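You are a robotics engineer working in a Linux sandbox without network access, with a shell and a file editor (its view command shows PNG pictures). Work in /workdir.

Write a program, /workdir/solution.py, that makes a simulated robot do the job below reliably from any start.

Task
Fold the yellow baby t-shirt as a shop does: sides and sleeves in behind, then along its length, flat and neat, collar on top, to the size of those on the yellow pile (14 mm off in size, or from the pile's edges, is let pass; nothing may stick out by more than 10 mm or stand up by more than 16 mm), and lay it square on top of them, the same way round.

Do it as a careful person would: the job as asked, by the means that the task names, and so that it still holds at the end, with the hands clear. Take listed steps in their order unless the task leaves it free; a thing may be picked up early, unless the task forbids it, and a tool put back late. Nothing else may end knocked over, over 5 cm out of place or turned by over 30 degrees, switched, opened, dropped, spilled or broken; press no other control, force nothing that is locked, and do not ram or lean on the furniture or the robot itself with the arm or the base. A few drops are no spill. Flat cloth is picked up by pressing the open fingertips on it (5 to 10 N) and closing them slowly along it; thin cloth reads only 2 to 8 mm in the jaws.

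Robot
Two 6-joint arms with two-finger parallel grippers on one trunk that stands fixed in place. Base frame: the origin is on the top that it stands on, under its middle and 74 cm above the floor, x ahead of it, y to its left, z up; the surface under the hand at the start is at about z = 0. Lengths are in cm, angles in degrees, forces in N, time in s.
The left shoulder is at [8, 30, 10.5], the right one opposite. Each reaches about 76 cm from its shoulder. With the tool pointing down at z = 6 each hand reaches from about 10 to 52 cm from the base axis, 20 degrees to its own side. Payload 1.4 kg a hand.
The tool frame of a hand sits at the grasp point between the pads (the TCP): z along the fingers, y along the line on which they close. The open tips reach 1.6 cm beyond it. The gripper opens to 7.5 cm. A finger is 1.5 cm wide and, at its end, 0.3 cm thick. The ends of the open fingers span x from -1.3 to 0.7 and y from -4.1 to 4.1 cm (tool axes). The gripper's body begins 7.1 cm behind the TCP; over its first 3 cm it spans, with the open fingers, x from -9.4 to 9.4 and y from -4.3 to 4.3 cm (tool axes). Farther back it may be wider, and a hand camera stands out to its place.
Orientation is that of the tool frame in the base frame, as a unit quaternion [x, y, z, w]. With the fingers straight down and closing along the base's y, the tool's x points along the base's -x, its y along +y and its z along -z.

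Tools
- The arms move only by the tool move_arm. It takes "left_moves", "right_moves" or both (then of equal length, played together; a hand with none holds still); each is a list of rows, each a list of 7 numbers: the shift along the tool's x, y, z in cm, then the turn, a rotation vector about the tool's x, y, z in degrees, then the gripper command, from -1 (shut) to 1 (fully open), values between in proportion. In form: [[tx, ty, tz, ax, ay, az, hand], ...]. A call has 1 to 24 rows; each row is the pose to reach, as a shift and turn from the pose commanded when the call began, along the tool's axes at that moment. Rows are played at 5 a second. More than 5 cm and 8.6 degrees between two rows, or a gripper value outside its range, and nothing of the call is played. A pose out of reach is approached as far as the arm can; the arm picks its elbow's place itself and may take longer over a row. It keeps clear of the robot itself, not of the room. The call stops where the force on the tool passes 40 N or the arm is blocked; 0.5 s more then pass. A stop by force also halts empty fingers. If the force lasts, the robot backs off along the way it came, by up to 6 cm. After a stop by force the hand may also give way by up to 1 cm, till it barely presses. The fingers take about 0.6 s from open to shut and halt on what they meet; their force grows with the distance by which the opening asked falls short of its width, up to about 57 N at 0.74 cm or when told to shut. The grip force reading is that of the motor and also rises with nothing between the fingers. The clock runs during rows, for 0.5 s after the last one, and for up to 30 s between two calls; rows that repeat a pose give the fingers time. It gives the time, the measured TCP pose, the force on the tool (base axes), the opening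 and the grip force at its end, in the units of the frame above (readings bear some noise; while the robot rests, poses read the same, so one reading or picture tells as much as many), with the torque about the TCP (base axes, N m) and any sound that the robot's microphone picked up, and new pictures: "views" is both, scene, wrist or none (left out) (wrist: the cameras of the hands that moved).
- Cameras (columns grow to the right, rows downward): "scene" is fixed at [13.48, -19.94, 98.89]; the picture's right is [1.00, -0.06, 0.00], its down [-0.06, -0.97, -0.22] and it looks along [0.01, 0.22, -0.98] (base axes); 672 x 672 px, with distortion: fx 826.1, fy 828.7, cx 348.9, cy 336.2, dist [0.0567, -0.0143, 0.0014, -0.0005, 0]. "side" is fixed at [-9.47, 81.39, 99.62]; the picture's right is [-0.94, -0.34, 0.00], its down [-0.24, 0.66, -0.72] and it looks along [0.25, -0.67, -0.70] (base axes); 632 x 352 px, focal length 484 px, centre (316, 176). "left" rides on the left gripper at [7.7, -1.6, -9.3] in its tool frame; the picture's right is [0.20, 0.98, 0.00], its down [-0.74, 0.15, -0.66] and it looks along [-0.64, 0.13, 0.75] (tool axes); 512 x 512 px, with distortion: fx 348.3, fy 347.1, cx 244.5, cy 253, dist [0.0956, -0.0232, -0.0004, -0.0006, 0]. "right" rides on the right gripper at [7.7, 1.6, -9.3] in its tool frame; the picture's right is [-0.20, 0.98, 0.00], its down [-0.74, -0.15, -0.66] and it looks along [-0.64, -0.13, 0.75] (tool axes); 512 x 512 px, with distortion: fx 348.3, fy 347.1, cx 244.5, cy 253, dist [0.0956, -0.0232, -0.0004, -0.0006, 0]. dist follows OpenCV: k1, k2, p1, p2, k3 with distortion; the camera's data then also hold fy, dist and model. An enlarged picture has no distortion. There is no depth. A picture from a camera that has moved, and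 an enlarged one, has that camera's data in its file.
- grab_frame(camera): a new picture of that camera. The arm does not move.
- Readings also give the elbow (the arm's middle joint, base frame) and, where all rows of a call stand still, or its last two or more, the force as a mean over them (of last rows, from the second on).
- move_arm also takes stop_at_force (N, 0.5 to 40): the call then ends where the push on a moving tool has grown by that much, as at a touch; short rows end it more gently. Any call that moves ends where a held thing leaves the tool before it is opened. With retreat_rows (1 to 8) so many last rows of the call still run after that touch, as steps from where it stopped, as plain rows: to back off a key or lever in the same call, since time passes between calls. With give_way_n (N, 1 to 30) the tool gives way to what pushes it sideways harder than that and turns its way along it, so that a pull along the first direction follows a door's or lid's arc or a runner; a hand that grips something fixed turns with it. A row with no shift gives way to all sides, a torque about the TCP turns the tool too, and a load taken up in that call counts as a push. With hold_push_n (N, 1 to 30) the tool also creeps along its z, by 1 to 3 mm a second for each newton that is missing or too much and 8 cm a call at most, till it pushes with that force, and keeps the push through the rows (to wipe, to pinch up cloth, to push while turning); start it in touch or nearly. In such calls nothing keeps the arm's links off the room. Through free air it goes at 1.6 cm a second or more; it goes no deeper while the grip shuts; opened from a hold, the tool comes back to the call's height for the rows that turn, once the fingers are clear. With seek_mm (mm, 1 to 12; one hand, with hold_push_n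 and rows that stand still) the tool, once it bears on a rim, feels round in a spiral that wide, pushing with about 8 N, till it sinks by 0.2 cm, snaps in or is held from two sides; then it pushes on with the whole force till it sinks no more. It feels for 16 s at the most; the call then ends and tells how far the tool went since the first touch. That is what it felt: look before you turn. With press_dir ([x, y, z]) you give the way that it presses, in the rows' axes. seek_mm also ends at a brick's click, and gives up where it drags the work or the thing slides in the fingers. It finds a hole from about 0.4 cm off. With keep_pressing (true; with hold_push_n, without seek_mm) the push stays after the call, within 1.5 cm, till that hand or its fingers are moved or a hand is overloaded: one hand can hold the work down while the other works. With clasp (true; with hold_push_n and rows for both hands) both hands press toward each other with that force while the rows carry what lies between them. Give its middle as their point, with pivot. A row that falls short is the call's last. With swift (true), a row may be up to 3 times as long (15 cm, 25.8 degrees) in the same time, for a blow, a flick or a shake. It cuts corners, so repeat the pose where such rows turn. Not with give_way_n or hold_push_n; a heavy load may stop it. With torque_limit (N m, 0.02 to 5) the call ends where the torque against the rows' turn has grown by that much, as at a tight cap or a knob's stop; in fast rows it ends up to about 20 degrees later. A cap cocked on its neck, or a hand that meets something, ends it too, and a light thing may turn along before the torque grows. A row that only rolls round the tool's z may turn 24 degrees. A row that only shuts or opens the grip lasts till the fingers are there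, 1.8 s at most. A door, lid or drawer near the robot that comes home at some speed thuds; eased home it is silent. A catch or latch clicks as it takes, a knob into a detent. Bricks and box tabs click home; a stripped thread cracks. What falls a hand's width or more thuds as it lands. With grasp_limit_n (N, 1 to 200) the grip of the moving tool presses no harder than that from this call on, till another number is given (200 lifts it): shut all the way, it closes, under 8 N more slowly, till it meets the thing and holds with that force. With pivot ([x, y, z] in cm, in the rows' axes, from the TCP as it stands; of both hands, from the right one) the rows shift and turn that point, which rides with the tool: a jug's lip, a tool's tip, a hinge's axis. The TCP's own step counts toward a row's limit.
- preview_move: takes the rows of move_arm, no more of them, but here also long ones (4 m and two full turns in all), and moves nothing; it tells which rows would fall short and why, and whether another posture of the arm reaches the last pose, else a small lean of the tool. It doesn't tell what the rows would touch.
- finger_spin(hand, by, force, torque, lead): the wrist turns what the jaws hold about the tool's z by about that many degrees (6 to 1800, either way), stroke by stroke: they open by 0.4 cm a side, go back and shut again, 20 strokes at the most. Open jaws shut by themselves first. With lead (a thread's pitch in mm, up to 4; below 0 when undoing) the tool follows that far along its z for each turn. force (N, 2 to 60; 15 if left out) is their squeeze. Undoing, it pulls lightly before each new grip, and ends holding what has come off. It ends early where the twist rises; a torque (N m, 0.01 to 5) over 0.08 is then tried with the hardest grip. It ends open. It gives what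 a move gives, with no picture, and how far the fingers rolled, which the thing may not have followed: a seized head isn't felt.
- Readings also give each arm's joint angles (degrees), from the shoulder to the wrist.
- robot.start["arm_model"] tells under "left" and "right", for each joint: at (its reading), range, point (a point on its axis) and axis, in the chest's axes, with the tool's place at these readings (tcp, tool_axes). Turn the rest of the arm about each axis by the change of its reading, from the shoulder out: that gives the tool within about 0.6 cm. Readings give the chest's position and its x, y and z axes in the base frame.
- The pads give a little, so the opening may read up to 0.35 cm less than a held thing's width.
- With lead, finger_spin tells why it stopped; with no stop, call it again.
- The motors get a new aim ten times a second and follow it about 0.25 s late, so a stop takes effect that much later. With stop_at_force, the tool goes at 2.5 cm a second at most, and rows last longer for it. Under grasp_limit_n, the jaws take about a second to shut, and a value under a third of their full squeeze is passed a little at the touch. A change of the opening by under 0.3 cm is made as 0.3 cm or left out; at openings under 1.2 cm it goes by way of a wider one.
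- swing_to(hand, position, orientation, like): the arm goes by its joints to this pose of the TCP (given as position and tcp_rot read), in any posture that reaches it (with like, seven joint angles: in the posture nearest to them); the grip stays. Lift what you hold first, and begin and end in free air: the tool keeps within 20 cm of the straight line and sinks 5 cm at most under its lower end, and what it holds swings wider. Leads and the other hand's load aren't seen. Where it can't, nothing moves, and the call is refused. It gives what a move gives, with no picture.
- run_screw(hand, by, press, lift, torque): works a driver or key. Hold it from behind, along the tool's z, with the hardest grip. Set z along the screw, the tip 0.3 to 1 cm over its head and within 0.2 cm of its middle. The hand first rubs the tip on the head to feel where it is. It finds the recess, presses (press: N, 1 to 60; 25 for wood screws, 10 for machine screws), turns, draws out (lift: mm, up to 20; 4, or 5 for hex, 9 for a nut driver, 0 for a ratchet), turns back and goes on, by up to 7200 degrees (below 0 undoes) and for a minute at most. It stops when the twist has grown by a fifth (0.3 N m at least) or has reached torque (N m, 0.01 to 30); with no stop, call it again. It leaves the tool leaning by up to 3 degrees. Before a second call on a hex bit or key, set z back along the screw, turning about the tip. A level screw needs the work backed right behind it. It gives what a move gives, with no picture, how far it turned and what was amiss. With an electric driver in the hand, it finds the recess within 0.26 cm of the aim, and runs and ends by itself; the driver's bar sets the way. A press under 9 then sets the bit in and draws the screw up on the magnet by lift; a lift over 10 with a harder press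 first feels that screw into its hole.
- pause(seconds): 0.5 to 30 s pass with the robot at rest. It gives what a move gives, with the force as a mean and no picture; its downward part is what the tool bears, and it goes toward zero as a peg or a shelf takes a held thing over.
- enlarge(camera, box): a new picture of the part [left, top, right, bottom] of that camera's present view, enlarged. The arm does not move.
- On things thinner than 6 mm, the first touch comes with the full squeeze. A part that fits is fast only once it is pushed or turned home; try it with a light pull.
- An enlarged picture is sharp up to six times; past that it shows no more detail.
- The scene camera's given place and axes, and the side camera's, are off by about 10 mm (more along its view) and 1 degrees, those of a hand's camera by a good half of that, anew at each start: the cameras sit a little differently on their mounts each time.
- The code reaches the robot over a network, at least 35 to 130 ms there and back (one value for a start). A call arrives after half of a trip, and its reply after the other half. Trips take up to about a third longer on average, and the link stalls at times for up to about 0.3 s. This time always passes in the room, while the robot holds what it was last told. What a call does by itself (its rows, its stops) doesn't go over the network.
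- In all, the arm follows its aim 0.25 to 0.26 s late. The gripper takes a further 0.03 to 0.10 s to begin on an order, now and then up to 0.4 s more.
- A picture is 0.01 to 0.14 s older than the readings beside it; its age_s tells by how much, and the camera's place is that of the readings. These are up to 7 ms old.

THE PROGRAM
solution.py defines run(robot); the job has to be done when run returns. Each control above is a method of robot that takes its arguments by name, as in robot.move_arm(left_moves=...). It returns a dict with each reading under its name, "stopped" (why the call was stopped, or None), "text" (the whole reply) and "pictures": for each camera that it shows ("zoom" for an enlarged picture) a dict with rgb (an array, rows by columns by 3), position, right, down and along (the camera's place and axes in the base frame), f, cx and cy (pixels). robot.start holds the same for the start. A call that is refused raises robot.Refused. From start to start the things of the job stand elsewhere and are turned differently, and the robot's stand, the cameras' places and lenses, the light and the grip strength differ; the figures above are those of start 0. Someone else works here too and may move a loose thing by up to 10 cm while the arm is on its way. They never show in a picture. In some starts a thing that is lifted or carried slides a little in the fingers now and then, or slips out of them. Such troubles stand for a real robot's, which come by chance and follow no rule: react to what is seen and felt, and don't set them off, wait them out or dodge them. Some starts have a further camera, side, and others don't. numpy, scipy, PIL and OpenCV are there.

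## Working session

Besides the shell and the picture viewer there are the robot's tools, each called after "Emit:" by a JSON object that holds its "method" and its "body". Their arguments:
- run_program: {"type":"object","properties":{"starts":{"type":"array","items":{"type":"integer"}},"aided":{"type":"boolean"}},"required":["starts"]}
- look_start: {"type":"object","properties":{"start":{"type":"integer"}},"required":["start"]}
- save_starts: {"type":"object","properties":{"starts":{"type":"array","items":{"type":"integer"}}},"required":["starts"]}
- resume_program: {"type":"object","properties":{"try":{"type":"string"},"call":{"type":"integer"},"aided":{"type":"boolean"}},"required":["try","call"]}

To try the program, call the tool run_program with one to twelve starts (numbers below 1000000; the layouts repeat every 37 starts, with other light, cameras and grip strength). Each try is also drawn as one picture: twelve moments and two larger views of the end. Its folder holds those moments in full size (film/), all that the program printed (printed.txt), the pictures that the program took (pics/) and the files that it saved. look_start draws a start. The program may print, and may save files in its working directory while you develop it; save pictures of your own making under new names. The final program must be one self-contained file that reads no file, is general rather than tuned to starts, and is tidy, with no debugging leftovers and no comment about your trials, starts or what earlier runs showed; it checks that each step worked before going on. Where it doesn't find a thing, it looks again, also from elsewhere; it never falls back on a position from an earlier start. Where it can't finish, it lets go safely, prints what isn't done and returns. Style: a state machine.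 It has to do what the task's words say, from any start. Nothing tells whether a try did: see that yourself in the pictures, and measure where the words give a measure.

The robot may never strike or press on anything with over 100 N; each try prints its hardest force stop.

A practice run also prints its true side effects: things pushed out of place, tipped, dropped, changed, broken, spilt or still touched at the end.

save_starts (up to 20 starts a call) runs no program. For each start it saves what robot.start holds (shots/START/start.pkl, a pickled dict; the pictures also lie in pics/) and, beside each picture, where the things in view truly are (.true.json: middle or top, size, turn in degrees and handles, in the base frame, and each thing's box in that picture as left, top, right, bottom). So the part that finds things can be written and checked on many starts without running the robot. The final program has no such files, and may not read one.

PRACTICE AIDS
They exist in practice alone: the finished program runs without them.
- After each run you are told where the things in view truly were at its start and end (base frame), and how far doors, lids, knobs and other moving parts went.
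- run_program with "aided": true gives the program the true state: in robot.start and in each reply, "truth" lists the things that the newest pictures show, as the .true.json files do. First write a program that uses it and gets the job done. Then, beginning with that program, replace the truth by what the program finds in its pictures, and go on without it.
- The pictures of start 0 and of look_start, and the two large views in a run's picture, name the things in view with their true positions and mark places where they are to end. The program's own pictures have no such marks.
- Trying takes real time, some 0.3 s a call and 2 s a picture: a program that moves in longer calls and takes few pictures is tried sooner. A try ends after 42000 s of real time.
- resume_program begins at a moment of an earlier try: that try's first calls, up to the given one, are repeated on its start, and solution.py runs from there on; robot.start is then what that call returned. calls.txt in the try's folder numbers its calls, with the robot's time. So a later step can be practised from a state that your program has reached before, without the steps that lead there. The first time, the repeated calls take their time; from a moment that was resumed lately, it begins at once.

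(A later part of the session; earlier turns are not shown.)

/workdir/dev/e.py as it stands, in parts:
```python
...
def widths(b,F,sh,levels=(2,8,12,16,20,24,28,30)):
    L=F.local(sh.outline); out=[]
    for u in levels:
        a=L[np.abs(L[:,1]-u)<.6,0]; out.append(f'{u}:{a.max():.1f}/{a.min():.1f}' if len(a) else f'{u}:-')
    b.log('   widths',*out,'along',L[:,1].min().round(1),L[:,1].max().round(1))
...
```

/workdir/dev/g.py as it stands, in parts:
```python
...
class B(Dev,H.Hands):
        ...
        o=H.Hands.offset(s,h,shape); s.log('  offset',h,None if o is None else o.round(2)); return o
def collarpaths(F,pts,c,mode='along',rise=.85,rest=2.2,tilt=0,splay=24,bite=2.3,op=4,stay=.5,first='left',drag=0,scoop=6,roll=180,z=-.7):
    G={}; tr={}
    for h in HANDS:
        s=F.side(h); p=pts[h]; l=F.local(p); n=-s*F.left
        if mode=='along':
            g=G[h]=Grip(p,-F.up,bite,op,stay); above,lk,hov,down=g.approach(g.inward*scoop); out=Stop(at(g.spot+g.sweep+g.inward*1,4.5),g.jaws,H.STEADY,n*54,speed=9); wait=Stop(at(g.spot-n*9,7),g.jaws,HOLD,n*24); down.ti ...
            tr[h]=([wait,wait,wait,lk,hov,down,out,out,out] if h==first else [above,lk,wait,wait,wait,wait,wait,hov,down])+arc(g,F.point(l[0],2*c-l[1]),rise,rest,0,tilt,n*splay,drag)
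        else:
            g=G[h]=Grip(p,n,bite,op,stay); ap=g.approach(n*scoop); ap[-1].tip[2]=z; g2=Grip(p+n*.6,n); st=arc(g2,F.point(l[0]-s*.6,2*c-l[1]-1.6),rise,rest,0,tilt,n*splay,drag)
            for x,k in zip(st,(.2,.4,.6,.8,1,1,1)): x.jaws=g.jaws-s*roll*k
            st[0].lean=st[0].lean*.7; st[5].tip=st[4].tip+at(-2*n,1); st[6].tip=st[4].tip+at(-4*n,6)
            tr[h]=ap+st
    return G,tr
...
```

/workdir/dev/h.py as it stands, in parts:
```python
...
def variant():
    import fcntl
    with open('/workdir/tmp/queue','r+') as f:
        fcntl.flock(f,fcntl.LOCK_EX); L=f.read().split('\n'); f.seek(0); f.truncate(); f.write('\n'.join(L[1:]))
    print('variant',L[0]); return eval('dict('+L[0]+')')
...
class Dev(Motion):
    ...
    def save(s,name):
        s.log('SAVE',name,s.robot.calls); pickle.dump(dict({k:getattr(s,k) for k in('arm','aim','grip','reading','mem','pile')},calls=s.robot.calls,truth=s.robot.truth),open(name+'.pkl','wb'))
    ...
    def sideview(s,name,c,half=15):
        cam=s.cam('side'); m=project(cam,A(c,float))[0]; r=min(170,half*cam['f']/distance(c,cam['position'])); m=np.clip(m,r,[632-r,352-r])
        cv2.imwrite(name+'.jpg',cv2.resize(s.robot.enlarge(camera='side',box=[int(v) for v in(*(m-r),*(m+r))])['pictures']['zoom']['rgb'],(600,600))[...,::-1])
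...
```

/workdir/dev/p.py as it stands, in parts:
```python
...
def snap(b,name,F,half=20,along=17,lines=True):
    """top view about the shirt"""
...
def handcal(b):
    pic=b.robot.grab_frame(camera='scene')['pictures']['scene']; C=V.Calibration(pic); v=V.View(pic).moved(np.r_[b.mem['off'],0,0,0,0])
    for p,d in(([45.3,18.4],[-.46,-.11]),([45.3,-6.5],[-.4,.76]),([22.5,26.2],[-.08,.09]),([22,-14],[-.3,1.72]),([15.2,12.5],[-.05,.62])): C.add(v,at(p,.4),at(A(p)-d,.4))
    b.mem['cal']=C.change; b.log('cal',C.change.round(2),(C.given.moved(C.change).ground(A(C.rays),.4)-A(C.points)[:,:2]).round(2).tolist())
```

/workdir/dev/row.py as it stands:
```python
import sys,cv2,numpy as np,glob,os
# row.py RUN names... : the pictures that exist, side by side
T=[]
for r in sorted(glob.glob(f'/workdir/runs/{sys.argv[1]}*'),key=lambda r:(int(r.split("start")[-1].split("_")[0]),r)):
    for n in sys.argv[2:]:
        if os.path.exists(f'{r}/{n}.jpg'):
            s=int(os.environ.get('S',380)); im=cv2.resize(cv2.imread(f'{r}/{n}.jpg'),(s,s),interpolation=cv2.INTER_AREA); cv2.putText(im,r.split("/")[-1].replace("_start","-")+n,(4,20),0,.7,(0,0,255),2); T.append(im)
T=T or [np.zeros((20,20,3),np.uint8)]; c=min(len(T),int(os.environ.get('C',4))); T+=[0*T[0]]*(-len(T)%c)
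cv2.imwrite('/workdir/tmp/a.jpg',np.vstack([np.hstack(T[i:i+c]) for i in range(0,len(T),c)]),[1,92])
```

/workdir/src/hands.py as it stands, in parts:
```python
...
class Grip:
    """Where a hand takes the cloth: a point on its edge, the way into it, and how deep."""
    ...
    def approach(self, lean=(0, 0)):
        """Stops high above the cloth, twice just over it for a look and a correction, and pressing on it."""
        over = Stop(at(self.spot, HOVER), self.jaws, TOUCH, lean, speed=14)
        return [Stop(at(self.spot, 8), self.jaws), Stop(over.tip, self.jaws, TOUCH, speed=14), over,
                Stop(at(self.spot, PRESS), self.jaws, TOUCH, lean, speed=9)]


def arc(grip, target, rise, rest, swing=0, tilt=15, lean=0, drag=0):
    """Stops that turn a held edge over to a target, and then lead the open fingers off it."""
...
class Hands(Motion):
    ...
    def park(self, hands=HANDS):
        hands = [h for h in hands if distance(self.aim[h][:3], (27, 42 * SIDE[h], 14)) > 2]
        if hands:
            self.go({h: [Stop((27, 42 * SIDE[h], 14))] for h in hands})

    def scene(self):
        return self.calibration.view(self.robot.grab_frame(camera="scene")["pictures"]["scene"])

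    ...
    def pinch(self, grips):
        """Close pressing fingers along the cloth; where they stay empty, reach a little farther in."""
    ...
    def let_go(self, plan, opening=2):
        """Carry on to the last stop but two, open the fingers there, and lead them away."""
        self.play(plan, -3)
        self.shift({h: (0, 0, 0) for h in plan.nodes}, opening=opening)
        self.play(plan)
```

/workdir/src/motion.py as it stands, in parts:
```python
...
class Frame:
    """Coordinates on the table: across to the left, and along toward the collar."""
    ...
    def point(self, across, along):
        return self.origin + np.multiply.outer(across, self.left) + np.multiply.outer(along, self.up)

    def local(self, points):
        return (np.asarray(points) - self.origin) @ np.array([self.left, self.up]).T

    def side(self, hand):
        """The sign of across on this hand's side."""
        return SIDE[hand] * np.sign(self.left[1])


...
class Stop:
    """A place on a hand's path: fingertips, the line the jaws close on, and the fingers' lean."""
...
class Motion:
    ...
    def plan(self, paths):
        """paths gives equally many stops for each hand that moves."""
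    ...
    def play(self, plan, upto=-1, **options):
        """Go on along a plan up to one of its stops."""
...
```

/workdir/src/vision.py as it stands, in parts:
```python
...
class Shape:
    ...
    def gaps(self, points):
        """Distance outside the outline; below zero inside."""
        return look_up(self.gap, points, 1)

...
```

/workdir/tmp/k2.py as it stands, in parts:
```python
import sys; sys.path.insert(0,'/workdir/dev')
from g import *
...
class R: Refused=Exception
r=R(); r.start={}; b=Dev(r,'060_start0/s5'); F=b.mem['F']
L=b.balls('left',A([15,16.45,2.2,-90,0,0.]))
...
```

View /workdir/tmp/a.jpg

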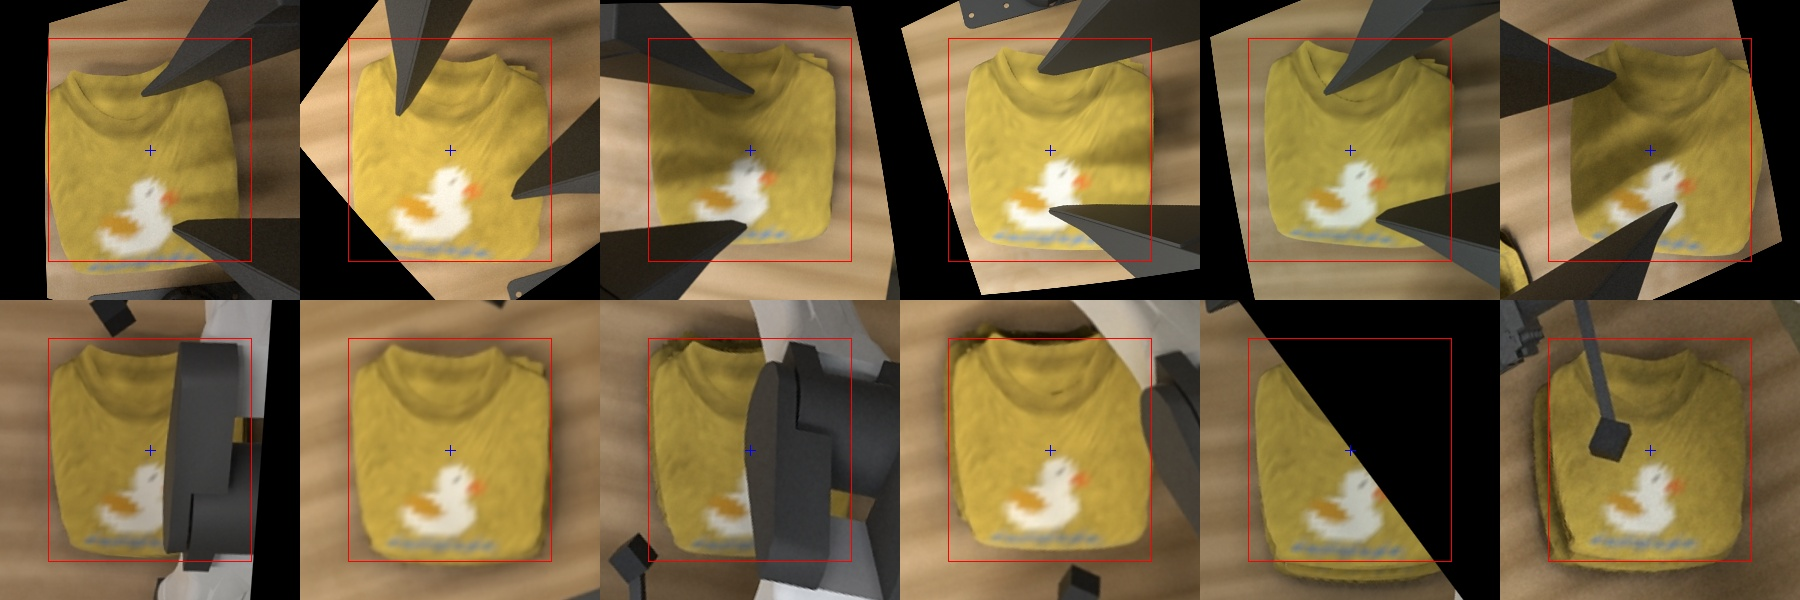

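```bash
cd /workdir
python3 - <<'E'
s=open('/workdir/dev/g.py').read()
a=s.index("def collarpaths")
s=s[:a]+'''def collarpaths(F,pts,c,rise=.85,rest=2.2,tilt=0,splay=50,bite=2.6,op=4,stay=.5,first='left',drag=0,scoop=0,roll=180,z=-.8,out=0):
    G={}; tr={}
    for h in HANDS:
        s=F.side(h); p=pts[h]; l=F.local(p); n=-s*F.left
        g=G[h]=Grip(p,n,bite,op,stay); above,lk,hov,down=g.approach(n*scoop); down.tip[2]=z; held=p+n*(1-out)
        st=arc(Grip(held-F.up*-.8,n),F.point(F.local(held)[0],2*c-l[1]-.8),rise,rest,0,tilt,n*splay,drag)
        for x,k in zip(st,(.2,.4,.6,.8,1,1,1)): x.jaws=g.jaws-s*roll*k
        st[5].tip=st[4].tip+at(-2*n,.8); st[6].tip=st[4].tip+at(-4*n,6)
        aside=Stop(at(held,2),g.jaws,H.STEADY,n*splay*.85,speed=9); wait=Stop(at(g.spot-n*7,7),g.jaws,HOLD,n*30)
        tr[h]=([wait,hov,down,aside,aside,aside] if h==first else [wait,wait,wait,wait,hov,down])+st
    return G,tr
def collar2(b,F,u=2.5,L=17.9,look=None,rel=2,**k):
    sh=scene(b,F); P=F.local(sh.outline); top=P[:,1].max(); mid=P[np.abs(P[:,1]-26)<2,0]; mid=(mid.max()+mid.min())/2; c=top-L; pts={}; first=k.get('first','left'); second=OTHER[first]
    for h in HANDS:
        s=F.side(h); ray=F.point(mid+s*np.arange(4,10,.05),top-2-u); pts[h]=ray[np.argmax(sh.gaps(ray)>0)]; b.log('shoulder',h,F.local(pts[h]).round(1))
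    G,tr=collarpaths(F,pts,c,**k); plan=b.plan(tr)
    for h in HANDS: b.log(h,[plan.nodes[h][m][3:].round().astype(int).tolist() for m in plan.marks])
    b.play(plan,2,opening=G[first].opening); b.pinch({first:G[first]}); b.play(plan,5); b.pinch({second:G[second]})
    if look: b.play(plan,-5); look()
    b.let_go(plan,rel); b.park(); K=b.mem['K']=Frame(F.point(mid,c-8.9),F.angle+180); return K
'''
open('/workdir/dev/g.py','w').write(s)
E
cat > solution.py <<'E'
import sys; sys.path.insert(0,'/workdir/dev')
from g import *
@safe
def run(robot):
    b=B(robot,'060_start0/s5'); F=b.mem['F']; k=variant(); handcal(b); b.mem['z']=.8; widths(b,F,scene(b,F))
    K=collar2(b,F,look=lambda:b.sideview('m',at(F.point(0,14),6),16),**k); b.mem['z']=1.8; snap(b,'b',K,14,0); b.sideview('s',at(K.origin,1),13); widths(b,K,scene(b,K,0),(-7,-3,0,3,6)); b.save('s6')
E
cat > tmp/k.py <<'E'
import sys; sys.path.insert(0,'/workdir/dev')
from g import *
os.chdir('/workdir/tmp')
class R: Refused=Exception
r=R(); r.start={}; b=Dev(r,'060_start0/s5'); F=b.mem['F']
for F in (F,Frame([51,6],180)):
 for k in (dict(),dict(first='right')):
    G,tr=collarpaths(F,{h:F.point(F.side(h)*8+.8,30) for h in HANDS},16.7,**k)
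    p=b.plan(tr); print(k,p.cost,p.clash)
    for h in HANDS: print(h,*[str(p.nodes[h][m][3:].round().astype(int).tolist()).replace(' ','') for m in p.marks])
E
python3 tmp/k.py
```

```text
{} 23.31942180663415 -1.172601177639189
left [-150,0,-14] [-180,0,0] [-180,0,0] [-165,0,-26] [-165,0,-26] [-165,0,-26] [-144,0,-50] [-108,0,-50] [-72,0,-50] [-36,0,-50] [0,8,-50] [0,8,-50] [0,8,-50]
right [180,8,30] [180,8,30] [180,8,30] [180,8,30] [180,0,0] [180,0,0] [144,0,50] [108,0,50] [72,0,50] [36,0,50] [0,8,50] [0,8,50] [0,8,50]
{'first': 'right'} 23.666239842449347 -1.2708193704783994
left [-165,0,2] [-165,0,2] [-165,0,2] [-165,0,2] [-180,0,0] [-180,0,0] [-144,0,-50] [-108,0,-50] [-72,0,-50] [-36,0,-50] [0,8,-50] [0,8,-50] [0,8,-50]
right [165,0,30] [180,0,0] [180,0,0] [180,0,42] [180,0,42] [180,0,42] [144,0,50] [108,0,50] [72,0,50] [36,0,50] [0,8,50] [0,8,50] [0,8,50]
{} 40.97531358456109 -1.0670073895474417
left [-150,0,-14] [-165,0,0] [-165,0,0] [-165,8,-26] [-165,8,-26] [-165,8,-26] [-144,0,-50] [-108,0,-50] [-72,0,-50] [-36,8,-50] [0,24,-50] [0,24,-50] [0,24,-50]
right [165,0,30] [165,0,30] [165,0,30] [165,0,30] [180,0,0] [180,0,0] [144,0,50] [108,0,50] [72,0,50] [36,8,50] [0,16,50] [0,24,50] [0,24,50]
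{'first': 'right'} 40.95702693594537 -1.0670073895474417
left [-165,8,2] [-165,8,2] [-165,8,2] [-165,8,2] [-165,0,0] [-165,0,0] [-144,0,-50] [-108,0,-50] [-72,0,-50] [-36,8,-50] [0,24,-50] [0,24,-50] [0,24,-50]
right [165,0,30] [180,0,0] [180,0,0] [180,8,42] [180,8,42] [180,8,42] [144,0,50] [108,0,50] [72,0,50] [36,8,50] [0,16,50] [0,24,50] [0,24,50]
```

```bash
cd /workdir && printf 'first="right"\nfirst="right",rise=.6,u=1.5,splay=55\n' > tmp/queue
```

```text
(no output)
```

Emit:
{"method": "resume_program", "body": {"try": "060_start0", "call": 44, "aided": true}}

```text
start 0: the program ran to its end; ended at 123 s after 19 calls; force stops 0; side effects: none; picture: runs/073_start0/film.png
truly, at the start (base frame, cm): yellow baby t-shirt middle [20.5, 1.5, 1.7], its own corners (two of the hem, then the upper outer ends) [[21.0, 5.8, 0.2], [18.4, 2.6, 0.2], [28.9, -4.2, 0.2], [13.4, -1.0, 1.2]], the middle of its top edge [16.7, 9.4, 0.3], 35% lying open; folded baby t-shirt middle [22.5, -26.2, 5.0], turned -89.0 degrees; folded baby t-shirt middle [22.9, -26.9, 3.0], turned -88.0 degrees; folded baby t-shirt middle [23.2, -26.4, 1.0], turned -91.0 degrees; aloe sample pack middle [5.5, 54.5, 1.2], turned -86.0 degrees
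truly, at the end (base frame, cm): yellow baby t-shirt middle [37.5, 4.9, 1.5], its own corners (two of the hem, then the upper outer ends) [[45.4, 11.3, 0.7], [46.0, 0.9, 1.1], [32.0, -2.3, 2.6], [35.0, 9.1, 0.5]], the middle of its top edge [45.9, 2.8, 0.8], 31% lying open; folded baby t-shirt middle [22.5, -26.3, 5.0], turned -90.0 degrees; folded baby t-shirt middle [22.9, -26.9, 3.0], turned -88.0 degrees; folded baby t-shirt middle [23.2, -26.5, 1.0], turned -91.0 degrees; rose sample pack middle [15.0, 54.5, 1.2], turned -95.0 degrees
variant first="right"
```

Emit:
{"method": "resume_program", "body": {"try": "060_start0", "call": 44, "aided": true}}

```text
start 0: the program ran to its end; ended at 123 s after 19 calls; force stops 0; side effects: none; picture: runs/074_start0/film.png
truly, at the start (base frame, cm): yellow baby t-shirt middle [20.5, 1.5, 1.7], its own corners (two of the hem, then the upper outer ends) [[21.0, 5.8, 0.2], [18.4, 2.6, 0.2], [28.9, -4.2, 0.2], [13.4, -1.0, 1.2]], the middle of its top edge [16.7, 9.4, 0.3], 35% lying open; folded baby t-shirt middle [22.5, -26.2, 5.0], turned -89.0 degrees; folded baby t-shirt middle [22.9, -26.9, 3.0], turned -88.0 degrees; folded baby t-shirt middle [23.2, -26.4, 1.0], turned -91.0 degrees; aloe sample pack middle [5.5, 54.5, 1.2], turned -86.0 degrees
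truly, at the end (base frame, cm): yellow baby t-shirt middle [38.2, 5.9, 1.5], its own corners (two of the hem, then the upper outer ends) [[48.0, 10.4, 0.7], [47.2, -0.1, 1.4], [34.5, 5.1, 0.5], [38.1, 5.0, 0.5]], the middle of its top edge [45.0, 3.5, 0.6], 31% lying open; folded baby t-shirt middle [22.5, -26.3, 5.0], turned -90.0 degrees; folded baby t-shirt middle [22.9, -26.9, 3.0], turned -88.0 degrees; rose sample pack middle [15.0, 54.5, 1.2], turned -95.0 degrees; folded baby t-shirt middle [23.2, -26.5, 1.0], turned -91.0 degrees
variant first="right",rise=.6,u=1.5,splay=55
```

```bash
cd /workdir && for r in 073 074; do grep -v '^\(left\|right\) \[' runs/${r}_start0/log.txt | cut -c1-150 | grep -E 'offset|o=0|truth|widths -|TROUBLE'; done; S=400 C=3 python3 dev/row.py '07[34]' m b s
```

```text
 #51 t=105.8 w=33 | r [17.3 -0.8  0.5] d=[0.4 0.5 1.3] [180.   0.   0.] o=0.2
 #52 t=108.8 w=67 | l [17.4 11.2  0.3] d=[ 0.5 -0.7  1.1] [-180.    0.    0.] o=3.95 | r [17.  -1.9  1.9] d=[ 0.  -0.  -0.1] [180.  -0.  42.] o=0.2
 #53 t=109.7 w=80 | l [17.7  9.7  0.4] d=[ 0.8 -1.2  1.2] [-180.    0.    0.] o=0.2
 #54 t=114.1 w=134 | l [34.4 11.5 12.3] d=[-0.1 -0.1 -0. ] [-72.   0. -50.] o=0.17 | r [34.5 -1.8 12.4] d=[0.  0.1 0.1] [72. -0. 50.] o=0.2
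 #57 t=116.9 w=172 | l [43.6 11.5  2.4] d=[-0.1 -0.1  0.2] [  0.   8. -50.] o=0.17 | r [43.9 -1.8  2.5] d=[0.1 0.1 0.3] [ 0.  8. 50.] o=0.2
   truth b 4.7 [[6.1, 6.1], [-4.3, 6.7], [-7.5, -7.3], [3.9, -4.3], [-2.4, 6.6]] {'centre': [37.5, 4.9, 1.5], 'lies_open': 0.31}
   widths -7:8.3/-9.2 -3:7.9/-11.3 0:7.6/-11.7 3:7.6/-11.1 6:7.3/-8.8 along -9.5 7.6
 #51 t=105.8 w=29 | r [16.4 -0.6  0.5] d=[0.4 0.5 1.3] [180.   0.   0.] o=0.15
 #52 t=108.9 w=64 | l [16.4 10.8  0.3] d=[ 0.5 -0.9  1.1] [-180.    0.    0.] o=3.95 | r [16.  -1.7  1.9] d=[ 0.1  0.  -0.1] [180.  -0.  47.] o=0.15
 #53 t=109.9 w=78 | l [16.8  9.3  0.4] d=[ 0.8 -1.3  1.2] [-180.    0.    0.] o=0.28
 #54 t=114.6 w=145 | l [34.8 11.1  9.7] d=[-0.  -0.1  0. ] [-72.   0. -55.] o=0.28 | r [34.7 -1.6  9.8] d=[-0.1  0.1  0.1] [72. -0. 55.] o=0.15
 #57 t=117.6 w=181 | l [44.7 10.9  2.7] d=[-0.1 -0.3  0.5] [  0.  16. -55.] o=0.28 | r [44.8 -1.6  2.4] d=[0.1 0.1 0.2] [ 0.  8. 55.] o=0.15
   truth b 4.6 [[5.2, 8.7], [-5.3, 7.9], [-0.1, -4.8], [-0.2, -1.2], [-1.7, 5.7]] {'centre': [38.2, 5.9, 1.5], 'lies_open': 0.31}
   widths -7:9.1/-7.3 -3:9.1/-8.7 0:8.7/-9.5 3:8.0/-9.3 6:7.2/-9.5 along -9.9 9.2
```

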